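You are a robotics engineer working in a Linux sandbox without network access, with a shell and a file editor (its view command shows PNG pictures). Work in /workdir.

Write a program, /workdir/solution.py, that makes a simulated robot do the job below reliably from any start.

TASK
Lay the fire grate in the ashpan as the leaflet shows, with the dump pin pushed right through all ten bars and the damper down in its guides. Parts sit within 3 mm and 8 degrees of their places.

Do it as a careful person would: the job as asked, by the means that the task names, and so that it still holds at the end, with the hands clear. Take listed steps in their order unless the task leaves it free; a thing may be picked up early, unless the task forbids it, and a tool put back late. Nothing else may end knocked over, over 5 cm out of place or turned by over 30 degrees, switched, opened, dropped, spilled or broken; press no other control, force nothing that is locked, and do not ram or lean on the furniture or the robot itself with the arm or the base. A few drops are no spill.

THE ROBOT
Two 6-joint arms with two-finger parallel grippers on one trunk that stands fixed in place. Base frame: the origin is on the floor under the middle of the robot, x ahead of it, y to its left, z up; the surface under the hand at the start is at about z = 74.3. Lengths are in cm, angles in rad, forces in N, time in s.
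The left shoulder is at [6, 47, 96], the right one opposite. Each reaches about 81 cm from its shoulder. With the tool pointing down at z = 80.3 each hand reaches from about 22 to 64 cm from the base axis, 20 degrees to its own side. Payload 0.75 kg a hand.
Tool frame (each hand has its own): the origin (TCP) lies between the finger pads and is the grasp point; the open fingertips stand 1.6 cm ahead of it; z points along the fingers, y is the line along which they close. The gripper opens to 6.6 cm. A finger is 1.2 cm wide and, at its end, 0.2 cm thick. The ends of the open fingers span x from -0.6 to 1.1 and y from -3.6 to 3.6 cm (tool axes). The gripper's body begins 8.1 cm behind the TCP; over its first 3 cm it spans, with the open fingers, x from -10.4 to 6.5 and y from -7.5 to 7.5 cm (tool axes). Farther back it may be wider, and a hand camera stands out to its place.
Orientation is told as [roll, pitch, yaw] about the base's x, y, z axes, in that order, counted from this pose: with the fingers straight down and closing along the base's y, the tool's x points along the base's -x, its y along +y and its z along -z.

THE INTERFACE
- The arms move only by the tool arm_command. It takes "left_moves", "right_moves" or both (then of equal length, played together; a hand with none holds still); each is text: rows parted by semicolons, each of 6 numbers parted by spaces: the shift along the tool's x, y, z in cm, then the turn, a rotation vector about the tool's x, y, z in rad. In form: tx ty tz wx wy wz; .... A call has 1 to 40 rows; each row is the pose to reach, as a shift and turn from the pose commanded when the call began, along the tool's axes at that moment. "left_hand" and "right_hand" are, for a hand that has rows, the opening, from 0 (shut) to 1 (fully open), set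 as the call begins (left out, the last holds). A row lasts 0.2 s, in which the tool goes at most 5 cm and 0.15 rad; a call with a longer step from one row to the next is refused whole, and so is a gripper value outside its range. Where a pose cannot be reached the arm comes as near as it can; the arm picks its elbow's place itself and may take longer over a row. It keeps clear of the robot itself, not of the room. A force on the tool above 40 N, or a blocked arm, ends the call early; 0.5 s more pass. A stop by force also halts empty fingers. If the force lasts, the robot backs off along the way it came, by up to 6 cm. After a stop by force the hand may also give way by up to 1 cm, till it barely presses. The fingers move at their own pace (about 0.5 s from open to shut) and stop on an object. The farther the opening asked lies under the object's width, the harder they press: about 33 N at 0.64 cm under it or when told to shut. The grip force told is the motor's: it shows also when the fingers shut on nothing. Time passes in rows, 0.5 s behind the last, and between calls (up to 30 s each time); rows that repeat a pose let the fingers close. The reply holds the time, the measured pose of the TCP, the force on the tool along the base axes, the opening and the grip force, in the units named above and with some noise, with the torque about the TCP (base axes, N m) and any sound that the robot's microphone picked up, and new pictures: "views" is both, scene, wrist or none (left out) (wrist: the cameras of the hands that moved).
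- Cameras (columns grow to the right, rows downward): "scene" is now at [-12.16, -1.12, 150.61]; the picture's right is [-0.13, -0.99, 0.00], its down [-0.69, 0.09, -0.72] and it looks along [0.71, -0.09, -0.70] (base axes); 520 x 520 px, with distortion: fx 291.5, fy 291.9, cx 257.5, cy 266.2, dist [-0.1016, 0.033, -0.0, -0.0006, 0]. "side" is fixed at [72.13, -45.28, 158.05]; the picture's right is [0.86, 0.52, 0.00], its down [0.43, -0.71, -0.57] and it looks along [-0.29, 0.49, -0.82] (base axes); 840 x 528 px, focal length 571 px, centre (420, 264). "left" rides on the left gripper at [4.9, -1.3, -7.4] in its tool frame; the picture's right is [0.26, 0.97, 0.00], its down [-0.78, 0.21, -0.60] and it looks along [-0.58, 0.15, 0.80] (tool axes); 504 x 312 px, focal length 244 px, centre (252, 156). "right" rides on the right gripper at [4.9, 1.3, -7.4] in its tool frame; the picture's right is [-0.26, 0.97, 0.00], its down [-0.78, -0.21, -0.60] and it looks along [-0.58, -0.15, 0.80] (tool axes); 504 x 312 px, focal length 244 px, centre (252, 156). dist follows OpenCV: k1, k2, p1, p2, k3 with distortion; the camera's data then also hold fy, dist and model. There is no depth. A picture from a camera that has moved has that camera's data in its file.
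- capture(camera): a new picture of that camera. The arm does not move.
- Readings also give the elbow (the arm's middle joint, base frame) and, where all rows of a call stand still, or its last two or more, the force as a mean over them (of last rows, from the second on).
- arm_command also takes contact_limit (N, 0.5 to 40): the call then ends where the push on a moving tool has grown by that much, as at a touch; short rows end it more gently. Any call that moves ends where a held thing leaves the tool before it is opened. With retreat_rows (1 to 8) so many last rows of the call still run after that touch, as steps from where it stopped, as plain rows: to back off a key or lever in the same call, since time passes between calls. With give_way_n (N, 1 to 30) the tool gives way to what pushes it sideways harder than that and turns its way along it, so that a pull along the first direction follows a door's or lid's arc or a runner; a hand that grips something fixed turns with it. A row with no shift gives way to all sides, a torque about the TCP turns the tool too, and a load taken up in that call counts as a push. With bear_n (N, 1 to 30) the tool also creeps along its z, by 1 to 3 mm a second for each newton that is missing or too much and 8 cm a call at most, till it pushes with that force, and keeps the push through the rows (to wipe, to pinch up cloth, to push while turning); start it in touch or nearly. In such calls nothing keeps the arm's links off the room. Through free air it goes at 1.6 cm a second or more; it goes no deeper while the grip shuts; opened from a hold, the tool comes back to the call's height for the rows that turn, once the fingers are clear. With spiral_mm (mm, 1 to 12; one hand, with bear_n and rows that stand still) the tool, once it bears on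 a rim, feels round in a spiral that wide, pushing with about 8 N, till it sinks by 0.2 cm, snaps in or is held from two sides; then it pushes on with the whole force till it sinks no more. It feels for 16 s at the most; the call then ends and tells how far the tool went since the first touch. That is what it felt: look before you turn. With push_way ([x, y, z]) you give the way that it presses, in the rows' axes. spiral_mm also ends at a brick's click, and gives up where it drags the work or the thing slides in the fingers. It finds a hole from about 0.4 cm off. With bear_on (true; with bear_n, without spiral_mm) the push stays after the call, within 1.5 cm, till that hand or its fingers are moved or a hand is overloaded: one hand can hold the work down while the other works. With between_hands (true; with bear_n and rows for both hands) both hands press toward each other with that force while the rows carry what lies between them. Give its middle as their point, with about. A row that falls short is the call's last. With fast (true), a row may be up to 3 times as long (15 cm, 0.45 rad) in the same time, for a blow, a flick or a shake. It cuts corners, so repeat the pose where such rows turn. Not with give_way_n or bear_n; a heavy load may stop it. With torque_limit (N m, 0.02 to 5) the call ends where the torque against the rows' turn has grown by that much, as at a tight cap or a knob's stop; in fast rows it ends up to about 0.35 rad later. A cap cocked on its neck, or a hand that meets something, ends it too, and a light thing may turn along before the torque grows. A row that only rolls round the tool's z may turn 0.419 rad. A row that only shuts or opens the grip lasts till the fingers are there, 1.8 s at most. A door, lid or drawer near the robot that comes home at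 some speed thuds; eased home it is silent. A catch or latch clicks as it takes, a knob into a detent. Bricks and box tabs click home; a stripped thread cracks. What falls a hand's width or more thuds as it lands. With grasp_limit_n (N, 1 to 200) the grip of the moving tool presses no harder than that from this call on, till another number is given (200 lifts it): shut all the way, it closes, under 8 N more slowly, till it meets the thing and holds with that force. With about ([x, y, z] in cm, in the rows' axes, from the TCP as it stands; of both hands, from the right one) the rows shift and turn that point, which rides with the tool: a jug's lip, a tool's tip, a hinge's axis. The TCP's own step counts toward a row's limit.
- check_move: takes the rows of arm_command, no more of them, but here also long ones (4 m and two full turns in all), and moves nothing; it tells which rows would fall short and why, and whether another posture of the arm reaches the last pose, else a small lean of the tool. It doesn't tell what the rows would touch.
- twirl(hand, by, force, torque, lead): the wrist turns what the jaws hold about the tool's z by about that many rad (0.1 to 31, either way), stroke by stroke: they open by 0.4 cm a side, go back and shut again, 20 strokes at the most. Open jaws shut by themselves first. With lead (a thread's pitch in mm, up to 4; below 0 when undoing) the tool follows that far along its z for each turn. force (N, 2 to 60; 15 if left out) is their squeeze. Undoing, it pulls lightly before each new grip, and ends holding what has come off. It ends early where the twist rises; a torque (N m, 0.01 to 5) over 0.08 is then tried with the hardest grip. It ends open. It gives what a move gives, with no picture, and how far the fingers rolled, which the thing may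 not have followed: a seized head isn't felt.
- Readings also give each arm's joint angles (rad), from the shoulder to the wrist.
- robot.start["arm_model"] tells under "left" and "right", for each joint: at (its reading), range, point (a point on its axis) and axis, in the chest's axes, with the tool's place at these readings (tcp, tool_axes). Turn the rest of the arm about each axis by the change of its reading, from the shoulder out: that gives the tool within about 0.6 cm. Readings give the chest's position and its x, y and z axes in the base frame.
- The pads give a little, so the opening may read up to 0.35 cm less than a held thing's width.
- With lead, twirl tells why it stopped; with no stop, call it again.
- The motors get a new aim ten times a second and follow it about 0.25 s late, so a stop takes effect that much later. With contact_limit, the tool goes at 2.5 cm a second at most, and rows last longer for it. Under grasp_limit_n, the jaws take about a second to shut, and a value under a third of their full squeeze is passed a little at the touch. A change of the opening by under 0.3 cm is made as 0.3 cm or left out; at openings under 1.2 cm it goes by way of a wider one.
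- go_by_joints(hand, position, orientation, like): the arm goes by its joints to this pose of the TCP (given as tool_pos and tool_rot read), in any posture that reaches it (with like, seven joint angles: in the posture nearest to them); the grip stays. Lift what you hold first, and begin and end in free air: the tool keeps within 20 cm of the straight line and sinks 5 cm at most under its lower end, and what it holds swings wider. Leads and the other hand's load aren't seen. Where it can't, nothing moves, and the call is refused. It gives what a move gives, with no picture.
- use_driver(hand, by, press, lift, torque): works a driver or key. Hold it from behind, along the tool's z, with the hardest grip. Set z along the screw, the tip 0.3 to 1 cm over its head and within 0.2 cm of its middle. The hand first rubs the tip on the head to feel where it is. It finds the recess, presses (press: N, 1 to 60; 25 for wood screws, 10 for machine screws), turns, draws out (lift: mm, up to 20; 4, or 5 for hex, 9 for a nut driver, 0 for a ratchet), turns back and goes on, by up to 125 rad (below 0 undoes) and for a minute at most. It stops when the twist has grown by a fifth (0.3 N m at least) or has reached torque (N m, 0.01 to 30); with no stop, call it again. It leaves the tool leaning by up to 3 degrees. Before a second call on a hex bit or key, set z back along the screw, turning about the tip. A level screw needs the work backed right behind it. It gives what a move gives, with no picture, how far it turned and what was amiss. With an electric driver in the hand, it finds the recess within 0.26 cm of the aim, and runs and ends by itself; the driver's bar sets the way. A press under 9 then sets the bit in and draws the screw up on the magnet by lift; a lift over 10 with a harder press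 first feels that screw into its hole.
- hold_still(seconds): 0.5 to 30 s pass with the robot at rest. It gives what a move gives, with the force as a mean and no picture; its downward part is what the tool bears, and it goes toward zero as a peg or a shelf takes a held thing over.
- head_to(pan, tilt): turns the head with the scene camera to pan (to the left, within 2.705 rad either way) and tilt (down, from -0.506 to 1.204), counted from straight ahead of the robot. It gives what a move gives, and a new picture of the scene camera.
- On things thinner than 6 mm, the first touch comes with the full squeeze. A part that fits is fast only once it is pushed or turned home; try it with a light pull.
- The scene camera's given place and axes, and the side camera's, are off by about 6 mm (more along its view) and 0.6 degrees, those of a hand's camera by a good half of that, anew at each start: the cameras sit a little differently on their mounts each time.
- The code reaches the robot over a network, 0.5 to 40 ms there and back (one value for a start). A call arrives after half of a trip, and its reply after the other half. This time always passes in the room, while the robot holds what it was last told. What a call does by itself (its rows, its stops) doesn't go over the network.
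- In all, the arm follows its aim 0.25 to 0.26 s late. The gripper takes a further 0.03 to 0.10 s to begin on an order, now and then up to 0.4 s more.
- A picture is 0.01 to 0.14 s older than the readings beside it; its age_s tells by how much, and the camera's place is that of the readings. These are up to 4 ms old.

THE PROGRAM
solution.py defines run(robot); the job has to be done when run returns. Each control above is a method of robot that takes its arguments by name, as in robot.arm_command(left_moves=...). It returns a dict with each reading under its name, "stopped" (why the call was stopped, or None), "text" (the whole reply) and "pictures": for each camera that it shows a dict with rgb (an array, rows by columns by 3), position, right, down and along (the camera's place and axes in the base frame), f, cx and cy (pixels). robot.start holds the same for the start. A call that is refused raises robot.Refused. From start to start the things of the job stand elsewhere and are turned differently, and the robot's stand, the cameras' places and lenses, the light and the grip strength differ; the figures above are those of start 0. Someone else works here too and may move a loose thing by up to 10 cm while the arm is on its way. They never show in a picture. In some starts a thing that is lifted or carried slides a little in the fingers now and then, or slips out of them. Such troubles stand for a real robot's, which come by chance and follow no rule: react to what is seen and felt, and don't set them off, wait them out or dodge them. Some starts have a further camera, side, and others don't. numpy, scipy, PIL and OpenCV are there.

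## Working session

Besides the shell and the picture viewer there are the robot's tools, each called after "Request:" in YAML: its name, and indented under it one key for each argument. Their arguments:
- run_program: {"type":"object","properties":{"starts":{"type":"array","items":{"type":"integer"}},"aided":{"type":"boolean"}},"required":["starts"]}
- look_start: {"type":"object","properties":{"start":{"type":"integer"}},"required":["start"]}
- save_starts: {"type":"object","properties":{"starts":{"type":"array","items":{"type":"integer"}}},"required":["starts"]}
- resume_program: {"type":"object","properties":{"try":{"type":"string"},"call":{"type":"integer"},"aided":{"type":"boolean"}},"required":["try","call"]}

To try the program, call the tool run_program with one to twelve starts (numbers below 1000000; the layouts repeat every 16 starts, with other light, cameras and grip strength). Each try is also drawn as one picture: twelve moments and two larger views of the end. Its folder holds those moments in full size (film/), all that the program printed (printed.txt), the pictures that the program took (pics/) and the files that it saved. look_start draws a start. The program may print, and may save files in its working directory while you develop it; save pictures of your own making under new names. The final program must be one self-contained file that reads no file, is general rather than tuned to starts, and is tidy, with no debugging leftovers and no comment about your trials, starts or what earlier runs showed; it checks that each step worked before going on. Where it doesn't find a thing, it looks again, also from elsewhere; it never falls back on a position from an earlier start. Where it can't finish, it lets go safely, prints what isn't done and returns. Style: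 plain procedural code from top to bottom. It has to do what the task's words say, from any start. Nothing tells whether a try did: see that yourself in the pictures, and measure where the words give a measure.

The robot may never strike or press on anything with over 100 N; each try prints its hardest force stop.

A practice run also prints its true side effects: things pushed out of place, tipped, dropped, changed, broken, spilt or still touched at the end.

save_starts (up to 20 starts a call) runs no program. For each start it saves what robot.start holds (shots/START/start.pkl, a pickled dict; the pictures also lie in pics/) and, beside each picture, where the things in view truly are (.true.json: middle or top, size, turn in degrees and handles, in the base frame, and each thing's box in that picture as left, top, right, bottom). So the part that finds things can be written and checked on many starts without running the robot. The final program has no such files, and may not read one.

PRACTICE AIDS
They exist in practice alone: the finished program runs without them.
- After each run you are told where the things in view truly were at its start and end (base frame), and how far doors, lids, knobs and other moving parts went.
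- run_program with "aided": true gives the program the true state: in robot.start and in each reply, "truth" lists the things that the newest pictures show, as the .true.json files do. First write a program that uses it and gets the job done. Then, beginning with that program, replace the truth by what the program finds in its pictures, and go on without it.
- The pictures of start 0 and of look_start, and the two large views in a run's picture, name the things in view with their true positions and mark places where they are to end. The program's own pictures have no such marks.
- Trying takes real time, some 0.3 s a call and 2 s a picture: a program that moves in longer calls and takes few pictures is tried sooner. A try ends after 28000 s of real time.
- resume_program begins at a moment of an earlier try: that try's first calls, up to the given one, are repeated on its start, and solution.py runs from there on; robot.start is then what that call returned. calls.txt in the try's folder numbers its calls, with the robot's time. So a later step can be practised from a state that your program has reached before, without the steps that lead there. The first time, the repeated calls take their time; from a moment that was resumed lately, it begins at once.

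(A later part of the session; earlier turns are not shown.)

```bash
cd /workdir && ls -la . src && cat src/a_math.py src/b_shapes.py
```

```text
.:
total 140
drwxr-xr-x  9 agent agent 4096 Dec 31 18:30 .
drwxr-xr-x 22 root  root  4096 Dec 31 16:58 ..
-rw-r--r--  1 agent agent 1047 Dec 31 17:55 crop.py
-rw-r--r--  1 agent agent 2234 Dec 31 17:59 dev1.py
-rw-r--r--  1 agent agent  604 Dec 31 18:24 dev10.py
-rw-r--r--  1 agent agent 1173 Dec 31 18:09 dev2.py
-rw-r--r--  1 agent agent 3345 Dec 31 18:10 dev3.py
-rw-r--r--  1 agent agent 4576 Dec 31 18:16 dev4.py
-rw-r--r--  1 agent agent 2743 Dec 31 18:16 dev5.py
-rw-r--r--  1 agent agent 2144 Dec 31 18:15 dev6.py
-rw-r--r--  1 agent agent 2413 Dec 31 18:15 dev7.py
-rw-r--r--  1 agent agent  744 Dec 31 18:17 dev8.py
-rw-r--r--  1 agent agent 1974 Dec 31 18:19 dev9.py
-rw-r--r--  1 agent agent 1142 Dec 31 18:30 dev_math.py
-rw-r--r--  1 agent agent 7473 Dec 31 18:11 devfit.py
-rw-r--r--  1 agent agent 4676 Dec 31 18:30 devmodel.py
-rw-r--r--  1 agent agent 1350 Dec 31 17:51 kin.py
-rw-r--r--  1 agent agent  681 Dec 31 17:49 mont.py
-rw-r--r--  1 agent agent  694 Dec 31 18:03 mont2.py
drwxr-xr-x  2 agent agent 4096 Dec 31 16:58 pics
-rw-r--r--  1 agent agent 2967 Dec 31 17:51 prog2.py
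-rw-r--r--  1 agent agent 2074 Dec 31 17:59 prog3.py
-rw-r--r--  1 agent agent 1963 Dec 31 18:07 prog4.py
-rw-r--r--  1 agent agent 2171 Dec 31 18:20 prog5.py
drwxr-xr-x 20 agent agent 4096 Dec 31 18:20 runs
drwxr-xr-x 34 agent agent 4096 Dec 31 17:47 shots
-rw-r--r--  1 agent agent 3521 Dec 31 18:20 solution.py
drwxr-xr-x  2 agent agent 4096 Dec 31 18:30 src
drwxr-xr-x  3 agent agent 4096 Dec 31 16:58 start0
drwxr-xr-x  2 agent agent 4096 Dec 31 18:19 tmp
-rw-r--r--  1 agent agent  246 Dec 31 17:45 up.py
drwxr-xr-x  2 agent agent 4096 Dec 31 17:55 v4

src:
total 52
drwxr-xr-x 2 agent agent  4096 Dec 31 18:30 .
drwxr-xr-x 9 agent agent  4096 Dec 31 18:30 ..
-rw-r--r-- 1 agent agent  2017 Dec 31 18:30 a_math.py
-rw-r--r-- 1 agent agent  7587 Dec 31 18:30 b_shapes.py
-rw-r--r-- 1 agent agent  8774 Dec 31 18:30 c_arms.py
-rw-r--r-- 1 agent agent 16806 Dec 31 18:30 d_vision.py
"""Lay the fire grate: two bearers, ten bars, the dump pin and the damper.

Every part has a model of convex solids. The hand cameras fit the models' edges to their
pictures, and one Kalman filter keeps the parts' places and the arms' errors. Places are told
in the kit's frame: from the middle of the board's top, x away from the robot, y left, z up.
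"""
from itertools import product
from types import SimpleNamespace as Record

import cv2
import numpy as np
from scipy.spatial import ConvexHull
from scipy.spatial.transform import Rotation

# ---------------------------------------------------------------- poses (4 x 4, cm and rad)

X, Y, Z = np.eye(3)
BOTH = (-1, 1)


def turn(vector):
    return cv2.Rodrigues(np.array(vector, float))[0]


def turn_of(matrix):
    return Rotation.from_matrix(matrix).as_rotvec()


def pose(place=(0, 0, 0), axes=np.eye(3)):
    result = np.eye(4)
    result[:3, :3], result[:3, 3] = axes, place
    return result


def turned(vector):
    return pose(axes=turn(vector))


def inverse(a):
    return pose(-a[:3, :3].T @ a[:3, 3], a[:3, :3].T)


def apply(a, points):
    return np.asarray(points, float) @ a[:3, :3].T + a[:3, 3]


def nudged(a, step):
    """The pose shifted, and turned about its own origin, along the outer axes."""
    return pose(a[:3, 3] + step[:3], turn(step[3:]) @ a[:3, :3])


def between(a, b):
    """The step that nudges pose a to pose b."""
    return np.r_[b[:3, 3] - a[:3, 3], turn_of(b[:3, :3] @ a[:3, :3].T)]


def raised(a, height):
    return pose(Z * height) @ a


def unit(v):
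    return v / np.maximum(np.linalg.norm(v, axis=-1, keepdims=True), 1e-9)


def twists(point, axes=np.eye(3)):
    """What shifts along these axes, and turns about them through the point, do at the origin."""
    return np.block([[axes, np.cross(point, axes.T).T], [np.zeros((3, 3)), axes]])


def spread(shift, angle):
    """The covariance of a nudge with these standard deviations."""
    return np.diag(np.r_[np.ones(3) * shift, np.ones(3) * angle] ** 2)


# ---------------------------------------------------------------- shapes

# Rough colours of upward and of upright faces. They only tell which way an edge's contrast goes.
COLOURS = dict(
    board=((235, 205, 140), (150, 125, 80)), holder=((140, 105, 75), (95, 70, 48)),
    pan=((150, 168, 172), (85, 98, 98)), bar=((125, 122, 118), (75, 72, 68)),
    bearer=((235, 235, 230), (140, 125, 85)), pin=((235, 235, 230), (210, 205, 195)),
    brass=((235, 190, 70), (200, 155, 45)), red=((190, 45, 40), (125, 22, 22)),
    robot=((60, 62, 62), (60, 62, 62)), mat=((95, 98, 104), (95, 98, 104)),
    table=((75, 125, 90), (75, 125, 90)), unknown=((115, 118, 115), (115, 118, 115)))
STUFF = {name: number for number, name in enumerate(COLOURS)}
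PALETTE = np.array(list(COLOURS.values()), float)


def solid(points, stuff):
    """The convex hull of the points. An edge is its two ends and its two faces' normals."""
    hull = ConvexHull(np.array(points, float))
    corners = hull.points[hull.vertices]
    planes = hull.equations[np.unique(hull.equations.round(3) + 0.0, axis=0, return_index=True)[1]]
    on = np.abs(corners @ planes[:, :3].T + planes[:, 3]) < 2e-3
    edges = [(corners[i], corners[j], *planes[on[i] & on[j], :3][:2])
             for i in range(len(corners)) for j in range(i) if (on[i] & on[j]).sum() >= 2]
    return Record(corners=corners, planes=planes, edges=np.array(edges), stuff=STUFF[stuff])


def box(xs, ys, zs, stuff):
    return solid(list(product(xs, ys, zs)), stuff)


def plate_yz(xs, outline, stuff):
    return solid([(x, y, z) for x in xs for y, z in outline], stuff)


def plate_xz(ys, outline, stuff):
    return solid([(x, y, z) for y in ys for x, z in outline], stuff)


def mirrored(outline, middle=0.0):
    return [(middle + side * across, up) for side in BOTH for across, up in outline]


def rod(axis, rings, stuff, through=(0, 0, 0)):
    round_it = [np.cos(a) * np.roll(axis, 1) + np.sin(a) * np.roll(axis, 2)
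                for a in np.arange(12) * np.pi / 6]
    return solid([through + axis * along + radius * way
                  for along, radius in rings for way in round_it], stuff)


def shape_of(solids, spacing=0.4):
    def stacked(arrays):
        most = max(map(len, arrays))
        return np.array([np.vstack([a, np.repeat(a[:1], most - len(a), 0)]) for a in arrays])

    edges = np.vstack([s.edges for s in solids])
    corners = stacked([s.corners for s in solids])
    dots = np.vstack([np.linspace(a, b, 2 + int(np.linalg.norm(b - a) / spacing))
                      for a, b in edges[:, :2]])
    return Record(planes=stacked([s.planes for s in solids]), corners=corners, edges=edges,
                  low=corners.min(1), high=corners.max(1), dots=np.unique(dots.round(3), axis=0),
                  stuff=np.array([s.stuff for s in solids]))


NOTCH_PITCH = 1.66
BAR_HOLDERS = [side * (12.8 + 2.9 * k) for side in BOTH for k in range(5)]


def board_solids():
    solids = [box((-16, 16), (-27, 27), (-1.2, 0), "board")]
    for end, side in product(BOTH, BOTH):
        solids += [box((3.52 * end, 4.48 * end), (y + 0.46 * side, y + 1.02 * side), (0, 0.76),
                       "holder") for y in BAR_HOLDERS]
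        solids += [box((12.5 + 0.33 * side, 12.5 + 0.87 * side), (y + 5.24 * end, y + 6.76 * end),
                       (0, 1.08), "holder") for y in (-13.5, 13.5)]
        solids.append(box((-11.55 + 0.19 * side, -11.55 + 0.77 * side),
                          (-15 + 3.23 * end, -15 + 4.77 * end), (0, 1.6), "holder"))
        solids.append(box((-12.6 + 0.34 * side, -12.6 + 0.95 * side),
                          (12.75 + 5.68 * end, 12.75 + 6.82 * end), (0, 2), "holder"))
    return solids + [box((-12.94, -12.26), (y - 0.57, y + 0.57), (0, 1.45), "holder")
                     for y in (6.5, 19)]


def pan_solids():
    solids = [box((-6.75, 6.75), (-9, 9), (0, 0.5), "pan"),
              box((-7.5, -6.75), (-6.08, 6.08), (0, 0.5), "pan"),
              box((6.36, 6.75), (-8.6, 8.6), (0.5, 6.18), "pan"),
              box((-6.75, -6.36), (-8.6, 8.6), (4.05, 6.18), "pan")]
    for end in BOTH:
        wall = (8.6 * end, 9 * end)
        solids += [box((-6.75, -6.36), (5.3 * end, 8.6 * end), (0.5, 4.05), "pan"),
                   box((-6.75, 6.75), wall, (0.5, 3.35), "pan"),
                   plate_xz(wall, mirrored([(3.64, 3.35), (3.64, 5.7), (3.46, 6.18)]), "pan"),
                   plate_xz(wall, mirrored([(1.4, 6.18), (1.4, 6.65), (1.05, 7)]), "pan"),
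                   box((-7.5, -6.75), (6.08 * end, 6.6 * end), (0, 4.35), "pan"),
                   box((-7.5, -7.2), (5.42 * end, 6.08 * end), (0.5, 4), "pan")]
        corner = [(4.38, 3.35), (4.38, 5.7), (4.56, 6.18), (6.75, 6.18), (6.75, 3.35)]
        solids += [plate_xz(wall, [(side * x, z) for x, z in corner], "pan") for side in BOTH]
    return solids


def bearer_solids():
    faces = (-0.3, 0.3)
    tooth = [(0.35, 0.5), (0.35, 1.4), (0.14, 1.9)]
    return [plate_yz(faces, mirrored([(8.08, -1.9), (8.48, -1.18), (8.48, -0.6)]), "bearer"),
            box(faces, (-9.5, 9.5), (-0.6, 0.5), "bearer"),
            *[plate_yz(faces, mirrored(tooth, k * NOTCH_PITCH), "bearer") for k in range(-5, 6)]]


def bar_solids():
    return [solid([(x, side * (0.37 + z / 15), z) for side in BOTH
                   for x, z in mirrored([(5.68, -1.2), (6.2, -0.36), (6.2, 1.2)])], "bar")]


def pin_solids():
    return [rod(Y, [(-10.9, 0.8), (-9.2, 0.8)], "brass"),
            rod(Y, [(-9.2, 0.24), (9.3, 0.24), (10.9, 0.05)], "pin")]


def damper_solids():
    return [plate_yz((-0.15, 0.15), mirrored([(5.6, -2.2), (6, -1.7), (6, 2.2)]), "red"),
            rod(X, [(-0.72, 0.76), (-2.23, 0.76)], "brass", 0.6 * Z),
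            rod(X, [(-0.15, 0.35), (-0.72, 0.35)], "brass", 0.6 * Z)]


def finger_solids():
    """The finger on the tool's +y, shut."""
    def section(x, z):
        return [(x, 0.107 * (1.6 - z), z), (x, min(0.167 + 0.445 * (1.6 - z), 2.6), z)]

    wedge = [(x, 1.6 - d) for d in (0, 5.47, 6.9) for x in (0.78 + 0.2 * d, -0.22 - 0.369 * d)]
    root = [(1.8, -3.48), (2.58, -4.45), (2.73, -5.05), (2.1, -6.05), (2.1, -8), (-2, -8),
            (-2.75, -5.3)]
    return [solid([p for x, z in outline for p in section(x, z)], "robot")
            for outline in (wedge, root)]


def hand_solids(side):
    """Rail, wrist, hand camera and the block opposite it, with a little to spare."""
    return [box((-2.7, 2.9), (-7.9, 7.9), (-10.9, -7.8), "robot"),
            box((-3.6, 3.6), (-3.6, 3.6), (-23, -10.9), "robot"),
            plate_xz((0.2 * side, 2.4 * side), [(2.9, -9.2), (2.9, -8.0), (5.4, -7.45), (6.8, -8.2),
                                                (5.8, -9.6)], "robot"),
            plate_xz((-2.5, 2.5), [(-3.6, -11.5), (-9.4, -9.9), (-10.8, -10.8), (-10.8, -12.6),
                                   (-7.4, -14.9), (-3.6, -13.8)], "robot")]


SHAPES = dict(board=shape_of(board_solids()), pan=shape_of(pan_solids()),
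              bearer=shape_of(bearer_solids()), bar=shape_of(bar_solids()),
              pin=shape_of(pin_solids()), damper=shape_of(damper_solids()))
GROUND = shape_of([box((-17.5, 22), (-28, 28), (-1.5, -1.21), "mat"),
                   box((-19.5, 24), (-31, 31), (-4, -1.5), "table")], 1.0)
FINGERS = {side: shape_of([solid(s.corners * (1, side, 1), "robot") for s in finger_solids()])
           for side in BOTH}
HANDS = {side: shape_of(hand_solids(side), 1.0) for side in BOTH}
FOREARM = shape_of([box((-3.5, 3.5), (-3.5, 3.5), (-30, 2), "robot")], 2.0)
TIP = np.array([0.28, 0, 1.6])  # the middle of the fingertips in the tool's frame
```

```bash
cd /workdir && cat src/c_arms.py
```

```text
# ---------------------------------------------------------------- the arms

FULL_OPENING = 6.6
UPPER_ARM, UPPER_ARM_BEND = np.hypot(30, 6), np.arctan2(6, 30)
FOREARM_LENGTH, HAND_LENGTH = 30.0, 20.0
JOINTS = [0, 1, 3, 4, 5, 6]  # the readings that belong to real joints
FINGERS_DOWN = np.diag([-1.0, 1, -1])

# An arm's errors in the filter: joint offsets, the shoulder's place, the camera's place on the
# wrist, and a small rest that fades as the arm moves on.
BEND, SHOULDER, LENS, REST = (slice(k, k + 6) for k in (0, 6, 12, 18))
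REST_SPREAD = spread(0.06, 0.0025)


def forward(arm, joints):
    """The read tool pose in the shoulder's frame, each joint's twist, and the forearm's pose."""
    ways = [arm.side * Z, Y, Y, arm.side * Z, Y, arm.side * Z]
    links = [(0, 0, 0), (6, 0, 30), (0, 0, FOREARM_LENGTH), (0, 0, 0), (0, 0, 0),
             (0, 0, HAND_LENGTH)]
    frame, frames, columns = np.eye(4), [], []
    for angle, way, link in zip(joints, ways, links):
        axis = frame[:3, :3] @ way
        columns.append(np.r_[np.cross(frame[:3, 3], axis), axis])
        frame = frame @ turned(way * angle) @ pose(link)
        frames.append(frame)
    return frame, np.array(columns).T, frames[2]


def backward(arm, tool):
    """The joint angles for a tool pose in the shoulder's frame, the arm stretched if too far."""
    wrist = tool[:3, 3] - tool[:3, 2] * HAND_LENGTH
    heading = np.arctan2(wrist[1], wrist[0])
    elbow = np.arccos(np.clip((wrist @ wrist - UPPER_ARM ** 2 - FOREARM_LENGTH ** 2)
                              / (2 * UPPER_ARM * FOREARM_LENGTH), -1, 1))
    lean = np.arctan2(np.hypot(*wrist[:2]), wrist[2]) - np.arctan2(
        FOREARM_LENGTH * np.sin(elbow), UPPER_ARM + FOREARM_LENGTH * np.cos(elbow))
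    left = (turn(Z * heading) @ turn(Y * (lean + elbow))).T @ tool[:3, :3]
    return np.array([arm.side * heading, lean - UPPER_ARM_BEND, elbow + UPPER_ARM_BEND,
                     arm.side * np.arctan2(left[1, 2], left[0, 2]),
                     np.arccos(np.clip(left[2, 2], -1, 1)),
                     arm.side * np.arctan2(left[2, 1], -left[2, 0])])


def wrist_frames(arm, joints):
    """The arm's shoulder and the frame that carries its camera, as they truly stand."""
    shoulder = nudged(arm.shoulder, arm.errors[SHOULDER])
    carrier = shoulder @ forward(arm, joints + arm.errors[BEND])[0]
    return shoulder, nudged(carrier, arm.errors[REST])


def camera_pose(arm, joints):
    return wrist_frames(arm, joints)[1] @ nudged(arm.mount, arm.errors[LENS])


def tool_pose(arm, joints=None):
    return camera_pose(arm, arm.joints if joints is None else joints) @ inverse(arm.mount)


def joints_for(arm, tool):
    """The readings at which the tool truly stands at this pose."""
    carrier = tool @ arm.mount @ inverse(nudged(arm.mount, arm.errors[LENS]))
    shoulder = nudged(arm.shoulder, arm.errors[SHOULDER])
    return backward(arm, inverse(shoulder) @ nudged(carrier, -arm.errors[REST])) - arm.errors[BEND]


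def error_twists(arm, joints):
    """How each of the arm's errors moves its hand."""
    shoulder, carrier = wrist_frames(arm, joints)
    by_joint = twists(shoulder[:3, 3], shoulder[:3, :3]) @ forward(arm, joints + arm.errors[BEND])[1]
    return np.hstack([by_joint, twists(shoulder[:3, 3]),
                      twists(apply(carrier, arm.mount[:3, 3]), carrier[:3, :3]),
                      twists(carrier[:3, 3])])


def strain(arm, tool):
    """0 for a comfortable pose, growing toward the arm's limits, inf beyond them."""
    joints = joints_for(arm, tool)
    stretch = np.minimum(joints, joints + arm.errors[BEND])[2] - UPPER_ARM_BEND
    room = np.minimum(joints - arm.limits[:, 0], arm.limits[:, 1] - joints).min()
    if stretch < 0.3 or room < 0.12 or joints[4] < 0.2 or abs(joints[3]) > 2.6:
        return np.inf
    return max(0, 0.65 - stretch) * 4 + max(0, 0.45 - joints[4]) * 3 + max(0, 0.3 - room) * 3


def friction_band(arm):
    """How far each joint's command can change before the joint turns round."""
    reach = np.hypot(*forward(arm, arm.joints)[0][:2, 3])
    return np.array([4, 0.72 * reach, 17, 7, 10, 8]) * 1e-3


def take_readings(job, reply):
    for arm in job.arms:
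        axes = Rotation.from_euler("xyz", reply[arm.name + "_tool_rot"]).as_matrix() @ FINGERS_DOWN
        arm.joints = backward(arm, pose(reply[arm.name + "_tool_pos"] - arm.root, axes))
        arm.opening = reply[arm.name + "_opening"]


def reset_command(job, arm):
    """Rows count from the commanded pose, so command one that is known. Needs free air."""
    arm.trail = np.array([-2, -4, -10, -7, -9, -1]) * 1e-3 - friction_band(arm) * (0, 1, 0, 0, 0, 0)
    arm.command = arm.joints + arm.trail + friction_band(arm) / 2
    aim = forward(arm, arm.command)[0]
    angles = Rotation.from_matrix(aim[:3, :3] @ FINGERS_DOWN).as_euler("xyz")
    take_readings(job, job.robot.go_by_joints(
        hand=arm.name, position=(aim[:3, 3] + arm.root).tolist(), orientation=angles.tolist(),
        like=np.insert(arm.command, 2, 0).tolist()))
    arm.adrift = False


def send(job, arm, commands, opening=None):
    """Play commanded joint angles as rows. False if the call was cut short."""
    origin = inverse(forward(arm, arm.command)[0])
    steps = [origin @ forward(arm, command)[0] for command in commands]
    order = {arm.name + "_moves": "; ".join(
        " ".join(f"{v:.5f}" for v in between(np.eye(4), step)) for step in steps)}
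    if opening is not None:
        order[arm.name + "_hand"] = float(np.clip(opening / FULL_OPENING, 0, 1))
    before = tool_pose(arm)
    reply = job.robot.arm_command(**order)
    take_readings(job, reply)
    fade_rest(job, arm, between(before, tool_pose(arm)))
    whole = not reply["stopped"] and not any("out of reach" in key for key in reply)
    if whole:
        arm.command = commands[-1]
    else:
        arm.command, arm.adrift = arm.joints + arm.trail + friction_band(arm) / 2, True
    return whole


def follow(job, arm, path, opening=None):
    """Bring the readings along a path of joint angles, one a row.

    Friction holds a joint back, so its command has to lead it: by arm.trail while its angle
    falls, and by the friction band more while it grows. Every move measures that anew.
    """
    for first in range(0, len(path), 20):
        start, band = arm.joints, friction_band(arm)
        lead, last, way = arm.command - start, start, np.zeros(6)
        commands = []
        for joints in path[first:first + 20]:
            going = np.abs(joints - last) > (8e-4, 8e-4, 12e-4, 2e-3, 15e-4, 2e-3)
            way = np.where(going, np.sign(joints - last), way)
            last = np.where(going, joints, last)
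            commands.append(last + np.where(way == 0, lead, arm.trail + band * (way > 0)))
        if not send(job, arm, commands + commands[-1:] * 2, opening):
            return False
        lead, band = arm.command - arm.joints, friction_band(arm)
        went = (arm.joints - start) * np.sign(last - start) > 3e-3
        slid = np.where(went & (way != 0), lead - band * (way > 0), arm.trail)
        arm.trail = np.clip(slid, lead - band, lead)
    return True


def rows_for(step, pace):
    """How many rows a nudge takes, at about pace cm a row."""
    return int(np.ceil(max(np.linalg.norm(step[:3]) / pace, np.linalg.norm(step[3:]) / 0.1, 1)))


def glide(job, arm, goal, pace=0.5, opening=None):
    """Move the tool straight to the goal."""
    start = tool_pose(arm)
    step = between(start, goal)
    count = rows_for(step, pace)
    path = [joints_for(arm, nudged(start, step * (k + 1) / count)) for k in range(count)]
    return follow(job, arm, path, opening)


def miss(arm, goal, point=TIP):
    """The nudge, about a point of the tool's frame, that the tool still lacks."""
    return between(tool_pose(arm) @ pose(point), goal @ pose(point))


def settle(job, arm, goal, within=0.08, point=TIP, lever=6.0, tries=6):
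    """Creep up on the goal, by preference with the joints that stick least."""
    weights = np.r_[1, 1, 1, lever, lever, lever]
    for _ in range(tries):
        lack = miss(arm, goal, point) * weights
        if np.linalg.norm(lack) < within:
            return True
        place = apply(tool_pose(arm), point)
        effect = (twists(-place) @ error_twists(arm, arm.joints)[:, BEND]) * weights[:, None]
        cost = np.diag([2.0, 5, 5, 1, 1, 1]) ** 2
        step = np.linalg.solve(effect.T @ effect + cost, effect.T @ lack)
        count = rows_for(miss(arm, goal), 0.5)
        if not follow(job, arm, [arm.joints + step * (k + 1) / count for k in range(count)]):
            return False
    return np.linalg.norm(miss(arm, goal, point) * weights) < within


def set_opening(job, arm, opening):
    return send(job, arm, [arm.command] * 4, opening)
```

```bash
cd /workdir && cat src/d_vision.py
```

```text
# ---------------------------------------------------------------- seeing


def view_of(picture):
    """A picture's camera, and its colour slopes along columns and rows at three blurs."""
    rgb = picture["rgb"].astype(np.float32)
    slopes = {}
    for blur in (0.7, 1.5, 3.0):
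        smooth = cv2.GaussianBlur(rgb, (0, 0), blur)
        light = cv2.GaussianBlur(rgb.mean(2), (0, 0), blur + 2)[..., None] + 15
        gain = np.float32(np.hypot(blur, 1) * 2.5 / 8) / light
        slopes[blur] = cv2.Sobel(smooth, -1, 1, 0) * gain, cv2.Sobel(smooth, -1, 0, 1) * gain
    axes = np.array([picture["right"], picture["down"], picture["along"]]).T
    return Record(rgb=picture["rgb"], slopes=slopes, focal=picture["f"],
                  centre=np.array([picture["cx"], picture["cy"]]) - 0.5,
                  size=np.array(rgb.shape[1::-1]),
                  told=pose(picture["position"], Rotation.from_matrix(axes).as_matrix()))


def project(view, points):
    return view.centre + view.focal * points[..., :2] / np.maximum(points[..., 2:], 1e-3)


def rays_through(view, pixels):
    return np.c_[(pixels - view.centre) / view.focal, np.ones(len(pixels))]


def cast(view, bodies, pixels):
    """What the pixels show of bodies (shape, pose in the camera): depth, body, stuff, normal."""
    rays = rays_through(view, pixels)
    depth, normal = np.full(len(rays), 1e3), np.zeros((len(rays), 3))
    owner, stuff = np.full(len(rays), -1), np.full(len(rays), STUFF["unknown"])
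    for number, (shape, place) in enumerate(bodies):
        corners = apply(place, shape.corners)
        low, high = project(view, corners).min(1), project(view, corners).max(1)
        cut = corners[..., 2].min(1) < 0.3
        low[cut], high[cut] = -1e4, 1e4
        shown = np.nonzero((corners[..., 2].max(1) > 0.3) & (high > -9).all(1)
                           & (low < view.size + 9).all(1))[0]
        u, v = pixels[:, :1], pixels[:, 1:]
        ray, which = np.nonzero((u > low[shown, 0]) & (u < high[shown, 0])
                                & (v > low[shown, 1]) & (v < high[shown, 1]))
        which = shown[which]
        normals = shape.planes[..., :3] @ place[:3, :3].T
        offsets = shape.planes[..., 3] - normals @ place[:3, 3]
        facing = np.einsum("ijk,ik->ij", normals[which], rays[ray])
        far = -offsets[which] / np.where(np.abs(facing) < 1e-9, 1e-9, facing)
        entries = np.where(facing < 0, far, -1e9)
        entry = entries.max(1)
        hit = np.nonzero((entry < np.where(facing < 0, 1e9, far).min(1)) & (entry > 0.3)
                         & (entry < depth[ray]))[0]
        hit = hit[np.argsort(-entry[hit])]
        depth[ray[hit]], owner[ray[hit]] = entry[hit], number
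        stuff[ray[hit]] = shape.stuff[which[hit]]
        normal[ray[hit]] = normals[which[hit], entries[hit].argmax(1)]
    return depth, owner, stuff, normal


def edge_points(view, shape, place, spacing):
    """Points (camera frame) on the edges that face the camera, and their normals in the picture."""
    a, b = apply(place, shape.edges[:, 0]), apply(place, shape.edges[:, 1])
    faces = np.einsum("ijk,ik->ij", shape.edges[:, 2:] @ place[:3, :3].T, a)
    keep = (faces.min(1) < 0) & (np.maximum(a[:, 2], b[:, 2]) > 2)
    a, b = a[keep], b[keep]
    for near, far in ((a, b), (b, a)):
        cut = near[:, 2] < 2
        near[cut] += (far - near)[cut] * ((2 - near[cut, 2]) / (far - near)[cut, 2])[:, None]
    run = project(view, b) - project(view, a)
    length = np.linalg.norm(run, axis=1)
    counts = np.where(length > 3, np.clip(np.round(length / spacing), 1, 600), 0).astype(int)
    edge = np.repeat(np.arange(len(a)), counts)
    share = (np.arange(len(edge)) - np.repeat(np.cumsum(counts) - counts, counts) + 0.5) / counts[edge]
    share = share * a[edge, 2] / (share * a[edge, 2] + (1 - share) * b[edge, 2])
    points = a[edge] + (b - a)[edge] * share[:, None]
    inside = ((project(view, points) > 2) & (project(view, points) < view.size - 3)).all(1)
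    return points[inside], unit(run)[edge[inside]] @ np.array([[0, 1], [-1, 0]])


def outline(view, camera, bodies, wanted, spacing=5.0):
    """Samples of the wanted bodies' visible edges, with the contrast that each should show."""
    bodies = [(shape, inverse(camera) @ place) for shape, place in bodies]
    found = [edge_points(view, *bodies[number], spacing) for number in wanted]
    owner = np.repeat(wanted, [len(points) for points, _ in found])
    points, across = (np.vstack(part) for part in zip(*found))
    pixels = project(view, points)
    probes = np.vstack([pixels + across * step for step in (-0.05, 0.05, -1.2, 1.2, -3.5, 3.5)])
    depth, _, stuff, normal = cast(view, bodies, probes)
    lit = np.clip(normal @ camera[2, :3], 0, 1)[:, None] ** 1.5
    colour = (PALETTE[stuff, 0] * lit + PALETTE[stuff, 1] * (1 - lit)).reshape(6, -1, 3)
    depth, stuff = depth.reshape(6, -1), stuff.reshape(6, -1)
    close, contrast = (2 * (colour[k + 1] - colour[k])
                       / (colour[k + 1] + colour[k]).mean(1, keepdims=True) for k in (0, 2))
    rounded = np.isin(stuff[0], (STUFF["pin"], STUFF["brass"])) & (stuff[0] == stuff[1])
    vivid = np.isin(stuff[:2], (STUFF["red"], STUFF["brass"], STUFF["pin"])).any(0)
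    hidden = (depth[:2].min(0) < points[:, 2] - 0.08) | (
        (stuff == STUFF["robot"]) & (depth < points[:, 2] + 1)).any(0)
    keep = ((np.linalg.norm(contrast, axis=1) > 0.2) & ((contrast * close).sum(1) > 0.03) & ~hidden
            & ~rounded & (vivid | (stuff[2:4] != STUFF["unknown"]).all(0)))
    return Record(owner=owner[keep], points=points[keep], pixels=pixels[keep], across=across[keep],
                  contrast=unit(contrast[keep]))


def pixel_motion(view, camera, points):
    """How the points' pixels move with a twist of the points in the kit's frame."""
    x, y, z = points.T
    by_shift = view.focal * np.array([[1 / z, 0 * z, -x / z ** 2], [0 * z, 1 / z, -y / z ** 2]])
    by_shift = by_shift.transpose(2, 0, 1) @ camera[:3, :3].T
    return np.concatenate([by_shift, np.cross(apply(camera, points)[:, None], by_shift)], 2)


def slopes_at(view, blur, pixels, method=cv2.INTER_LINEAR):
    return [cv2.remap(image, pixels.astype(np.float32), None, method) for image in view.slopes[blur]]


def find_edges(view, pixels, across, contrast, reach):
    """For each sample the offset of the best edge of its contrast, and that edge's weight."""
    steps = np.arange(-reach - 1, reach + 1.01, 0.5)
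    du, dv = slopes_at(view, 0.7, pixels[:, None] + across[:, None] * steps[:, None], cv2.INTER_CUBIC)
    rise = np.einsum("itc,ic->it", du * across[:, None, :1] + dv * across[:, None, 1:], contrast)
    before, here, after = rise[:, :-2], rise[:, 1:-1], rise[:, 2:]
    weight = np.where((here >= before) & (here > after) & (here > 0.08),
                      here / (np.abs(here) + 0.3), 0)
    best = np.arange(len(rise)), (weight * np.exp(-0.5 * (steps[1:-1] / reach) ** 2)).argmax(1)
    bow = np.minimum((before - 2 * here + after)[best], -1e-6)
    offset = steps[1:-1][best[1]] + 0.25 * (before - after)[best] / bow
    return np.where(weight[best] > 0, offset, 0), weight[best]


def best_twist(job, view, camera, marks, covariance):
    """Try many twists of the samples, narrowing in on the one that lays them on edges."""
    some = job.dice.permutation(len(marks.pixels))[:300]
    root = np.linalg.cholesky(covariance + 1e-10 * np.eye(6))
    motion = pixel_motion(view, camera, marks.points[some]) @ root
    sway = np.einsum("ijk,ijl->kl", motion, motion) / len(some)
    wanted = [(marks.across[some, k, None] * marks.contrast[some]).astype(np.float32) for k in (0, 1)]
    rounds = [(3.0, 1500), (3.0, 700)] * int(np.trace(sway) > 30) + [(1.5, 600), (1.5, 400), (1.5, 300)]
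    tries = job.dice.normal(size=(rounds[0][1], 6))
    tries[0] = 0
    for number, (blur, count) in enumerate(rounds):
        pixels = marks.pixels[some] + (tries @ motion.reshape(-1, 6).T).reshape(len(tries), -1, 2)
        rise = sum(np.einsum("mic,ic->mi", slope, way)
                   for slope, way in zip(slopes_at(view, blur, pixels), wanted))
        score = (rise / (np.abs(rise) + 0.3)).mean(1) - 0.002 * (tries ** 2).sum(1)
        best = tries[np.argsort(-score)[:20]]
        step = blur * (1.2 if number < len(rounds) - 2 else 0.6)
        narrow = np.linalg.inv(np.linalg.cholesky(2 * sway / step ** 2 + 6 * np.eye(6)))
        parents = best[(job.dice.random(count) ** 2 * 20).astype(int)]
        tries = np.vstack([best, parents + job.dice.normal(size=(count, 6)) @ narrow])
    return root @ best[0]


def calibrate_mount(arm, views):
    """Find the camera's true place on the hand from the fingers' outlines."""
    told = arm.mount
    for reach in (20, 20, 12, 6, 3, 3):
        firmness = np.linalg.inv(spread(0.35, 0.006))
        pull = firmness @ between(arm.mount, told)
        for view in views:
            bodies = finger_bodies(inverse(arm.mount), view.opening)
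            points, across = map(np.vstack, zip(*(edge_points(view, *body, 4.0) for body in bodies)))
            pixels = project(view, points)
            left, right = (cast(view, bodies, pixels + across * step)[1] for step in (-1.5, 1.5))
            keep = ((left < 0) != (right < 0)) & (apply(arm.mount, points)[:, 2] > -3)
            outward = (across * np.where(left < 0, -1, 1)[:, None])[keep]
            offset, weight = find_edges(view, pixels[keep], outward,
                                        unit(np.ones((len(outward), 3))), reach)
            effect = -np.einsum("ij,ijk->ik", outward, pixel_motion(view, arm.mount, points[keep]))
            effect = effect @ twists(arm.mount[:3, 3])
            weight = 0.05 * weight / (1 + (3 * offset / reach) ** 2)
            firmness = firmness + effect.T @ (effect * weight[:, None])
            pull = pull + effect.T @ (weight * offset)
        arm.mount = nudged(arm.mount, np.linalg.solve(firmness, pull))


# ---------------------------------------------------------------- keeping track

SEEN = 0.45  # the share of a part's edges that must show where they are expected


def carrier_pose(job, thing):
    """The pose of what the part is told relative to: a hand, the pan or the board."""
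    if thing.on is None:
        return np.eye(4)
    return place_of(job, thing.on) if thing.on is job.pan else tool_pose(thing.on)


def place_of(job, thing):
    return carrier_pose(job, thing) @ nudged(thing.pose, thing.errors)


def set_place(job, thing, place, on, covariance):
    """Begin a part's estimate anew. The covariance is along the part's own axes."""
    thing.on, thing.lost = on, False
    thing.pose, thing.errors[:] = inverse(carrier_pose(job, thing)) @ place, 0
    job.covariance[thing.slot], job.covariance[:, thing.slot] = 0, 0
    loosen(job, thing, covariance)


def loosen(job, thing, covariance):
    axes = np.kron(np.eye(2), thing.pose[:3, :3])
    job.covariance[thing.slot, thing.slot] += axes @ covariance @ axes.T


def fade_rest(job, arm, step):
    kept = 0.9 * np.exp(-np.linalg.norm(step * (1, 1, 1, 15, 15, 15)) / 10)
    slot = slice(arm.slot.start + REST.start, arm.slot.stop)
    job.errors[slot] *= kept
    job.covariance[slot] *= kept
    job.covariance[:, slot] *= kept
    job.covariance[slot, slot] += REST_SPREAD * (1 - kept ** 2)


def state_twists(job, item):
    """How each number in the filter moves an arm's hand or a part."""
    result = np.zeros((6, len(job.errors)))
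    if any(item is arm for arm in job.arms):
        result[:, item.slot] = error_twists(item, item.joints)
        return result
    if item.on is not None:
        result = state_twists(job, item.on)
    result[:, item.slot] = twists(place_of(job, item)[:3, 3], carrier_pose(job, item)[:3, :3])
    return result


def finger_bodies(tool, opening):
    return [(FINGERS[side], tool @ pose(Y * side * opening / 2)) for side in BOTH]


def hand_bodies(arm, tool, opening):
    return finger_bodies(tool, opening) + [(HANDS[arm.side], tool)]


def arm_bodies(arm, joints=None):
    joints = arm.joints if joints is None else joints
    forearm = wrist_frames(arm, joints)[0] @ forward(arm, joints + arm.errors[BEND])[2]
    return hand_bodies(arm, tool_pose(arm, joints), arm.opening) + [(FOREARM, forearm)]


def other(job, arm):
    return job.arms[arm is job.arms[0]]


def scene_bodies(job, arm, things):
    """The board, the given parts, and what else may hide them or lie behind them."""
    return ([(SHAPES["board"], np.eye(4))] + [(t.shape, place_of(job, t)) for t in things]
            + [(GROUND, np.eye(4))] + finger_bodies(tool_pose(arm), arm.opening)
            + arm_bodies(other(job, arm)))


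def snap(job, arm):
    view = view_of(job.robot.capture(camera=arm.name)["pictures"][arm.name])
    view.arm, view.joints, view.opening, view.taken = arm, arm.joints, arm.opening, False
    return view


def pull_in(job, view, things, group, moves, covariance):
    """Shift the estimates so that the group's outlines (0: the board) lie on edges."""
    camera = camera_pose(view.arm, view.arm.joints)
    marks = outline(view, camera, scene_bodies(job, view.arm, things), group, 4.0)
    if len(marks.pixels) >= 20:
        uncertain = moves @ covariance @ moves.T
        twist = best_twist(job, view, camera, marks, uncertain)
        job.errors += covariance @ moves.T @ np.linalg.solve(uncertain + 1e-10 * np.eye(6), twist)


def fit_edges(job, view, things, trusted, expected):
    """Refine all estimates on the trusted outlines. Gives the new covariance and what was seen."""
    arm, prior = view.arm, np.linalg.inv(job.covariance)
    firmness = prior
    for reach in (4, 3, 2):
        camera = camera_pose(arm, arm.joints)
        marks = outline(view, camera, scene_bodies(job, arm, things), range(len(things) + 1))
        if len(marks.pixels) == 0:
            return job.covariance, np.zeros(len(things) + 1), np.zeros(len(things) + 1)
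        moves = np.array([np.zeros((6, len(job.errors)))] + [state_twists(job, t) for t in things])
        effect = np.einsum("ij,ijk->ik", marks.across, pixel_motion(view, camera, marks.points))
        effect = np.einsum("ik,ikn->in", effect, (moves - state_twists(job, arm))[marks.owner])
        offset, found = find_edges(view, marks.pixels, marks.across, marks.contrast, reach)
        step = np.zeros(len(job.errors))
        for _ in range(4):
            weight = 0.3 * found * trusted[marks.owner] / (1 + (3.5 * (offset - effect @ step) / reach) ** 2)
            firmness = prior + effect.T @ (effect * weight[:, None])
            step = np.linalg.solve(firmness, effect.T @ (weight * offset) + prior @ (expected - job.errors))
        job.errors += step
    met = (found > 0) & (np.abs(offset - effect @ step) < 1.3)
    view.marks, view.met = marks, met
    return (np.linalg.inv(firmness), np.bincount(marks.owner, minlength=len(things) + 1),
            np.bincount(marks.owner, met, minlength=len(things) + 1))


def absorb(job, view):
    """Update the filter from a hand camera's picture, and note how well each part showed."""
    arm, expected = view.arm, job.errors.copy()
    things = [t for t in job.things if not t.lost]
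    for thing in job.things:
        thing.shown = thing.share = 0
        loosen(job, thing, spread(0.03, 0.006) if thing.on in job.arms else spread(0.008, 0.0008))
    sway = [np.trace(job.covariance[t.slot, t.slot] * (1, 1, 1, 36, 36, 36)) ** 0.5 for t in things]
    loose = [t for t, amount in zip(things, sway) if amount > 0.15 or t.on in job.arms]
    firm = [0] + [k + 1 for k, t in enumerate(things) if t not in loose and t.on not in loose]
    pull_in(job, view, things, firm, -state_twists(job, arm), 2 * job.covariance)
    for thing in loose:
        own = np.zeros(len(job.errors))
        own[thing.slot] = 1
        group = [k + 1 for k, t in enumerate(things) if t is thing or t.on is thing]
        pull_in(job, view, things, group, state_twists(job, thing) * own,
                2 * job.covariance * np.outer(own, own))
    covariance, shown, met = fit_edges(job, view, things, np.ones(len(things) + 1), expected)
    trusted = met >= SEEN * shown
    if not trusted.all():
        covariance = fit_edges(job, view, things, trusted, expected)[0]
    for thing, count, good in zip(things, shown[1:], met[1:]):
        thing.shown, thing.share = count, good / max(count, 1)
    view.taken = met[trusted].sum() >= max(25, 0.35 * shown.sum())
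    if view.taken:
        job.covariance = (covariance + covariance.T) / 2
    else:
        job.errors[:] = expected
    view.camera = camera_pose(arm, arm.joints)
    return view


def look(job, arm):
    return absorb(job, snap(job, arm))


def sighted(thing):
    return thing.shown >= 20 and thing.share >= SEEN


def missed(thing):
    return thing.shown >= 20 and thing.share < SEEN
```

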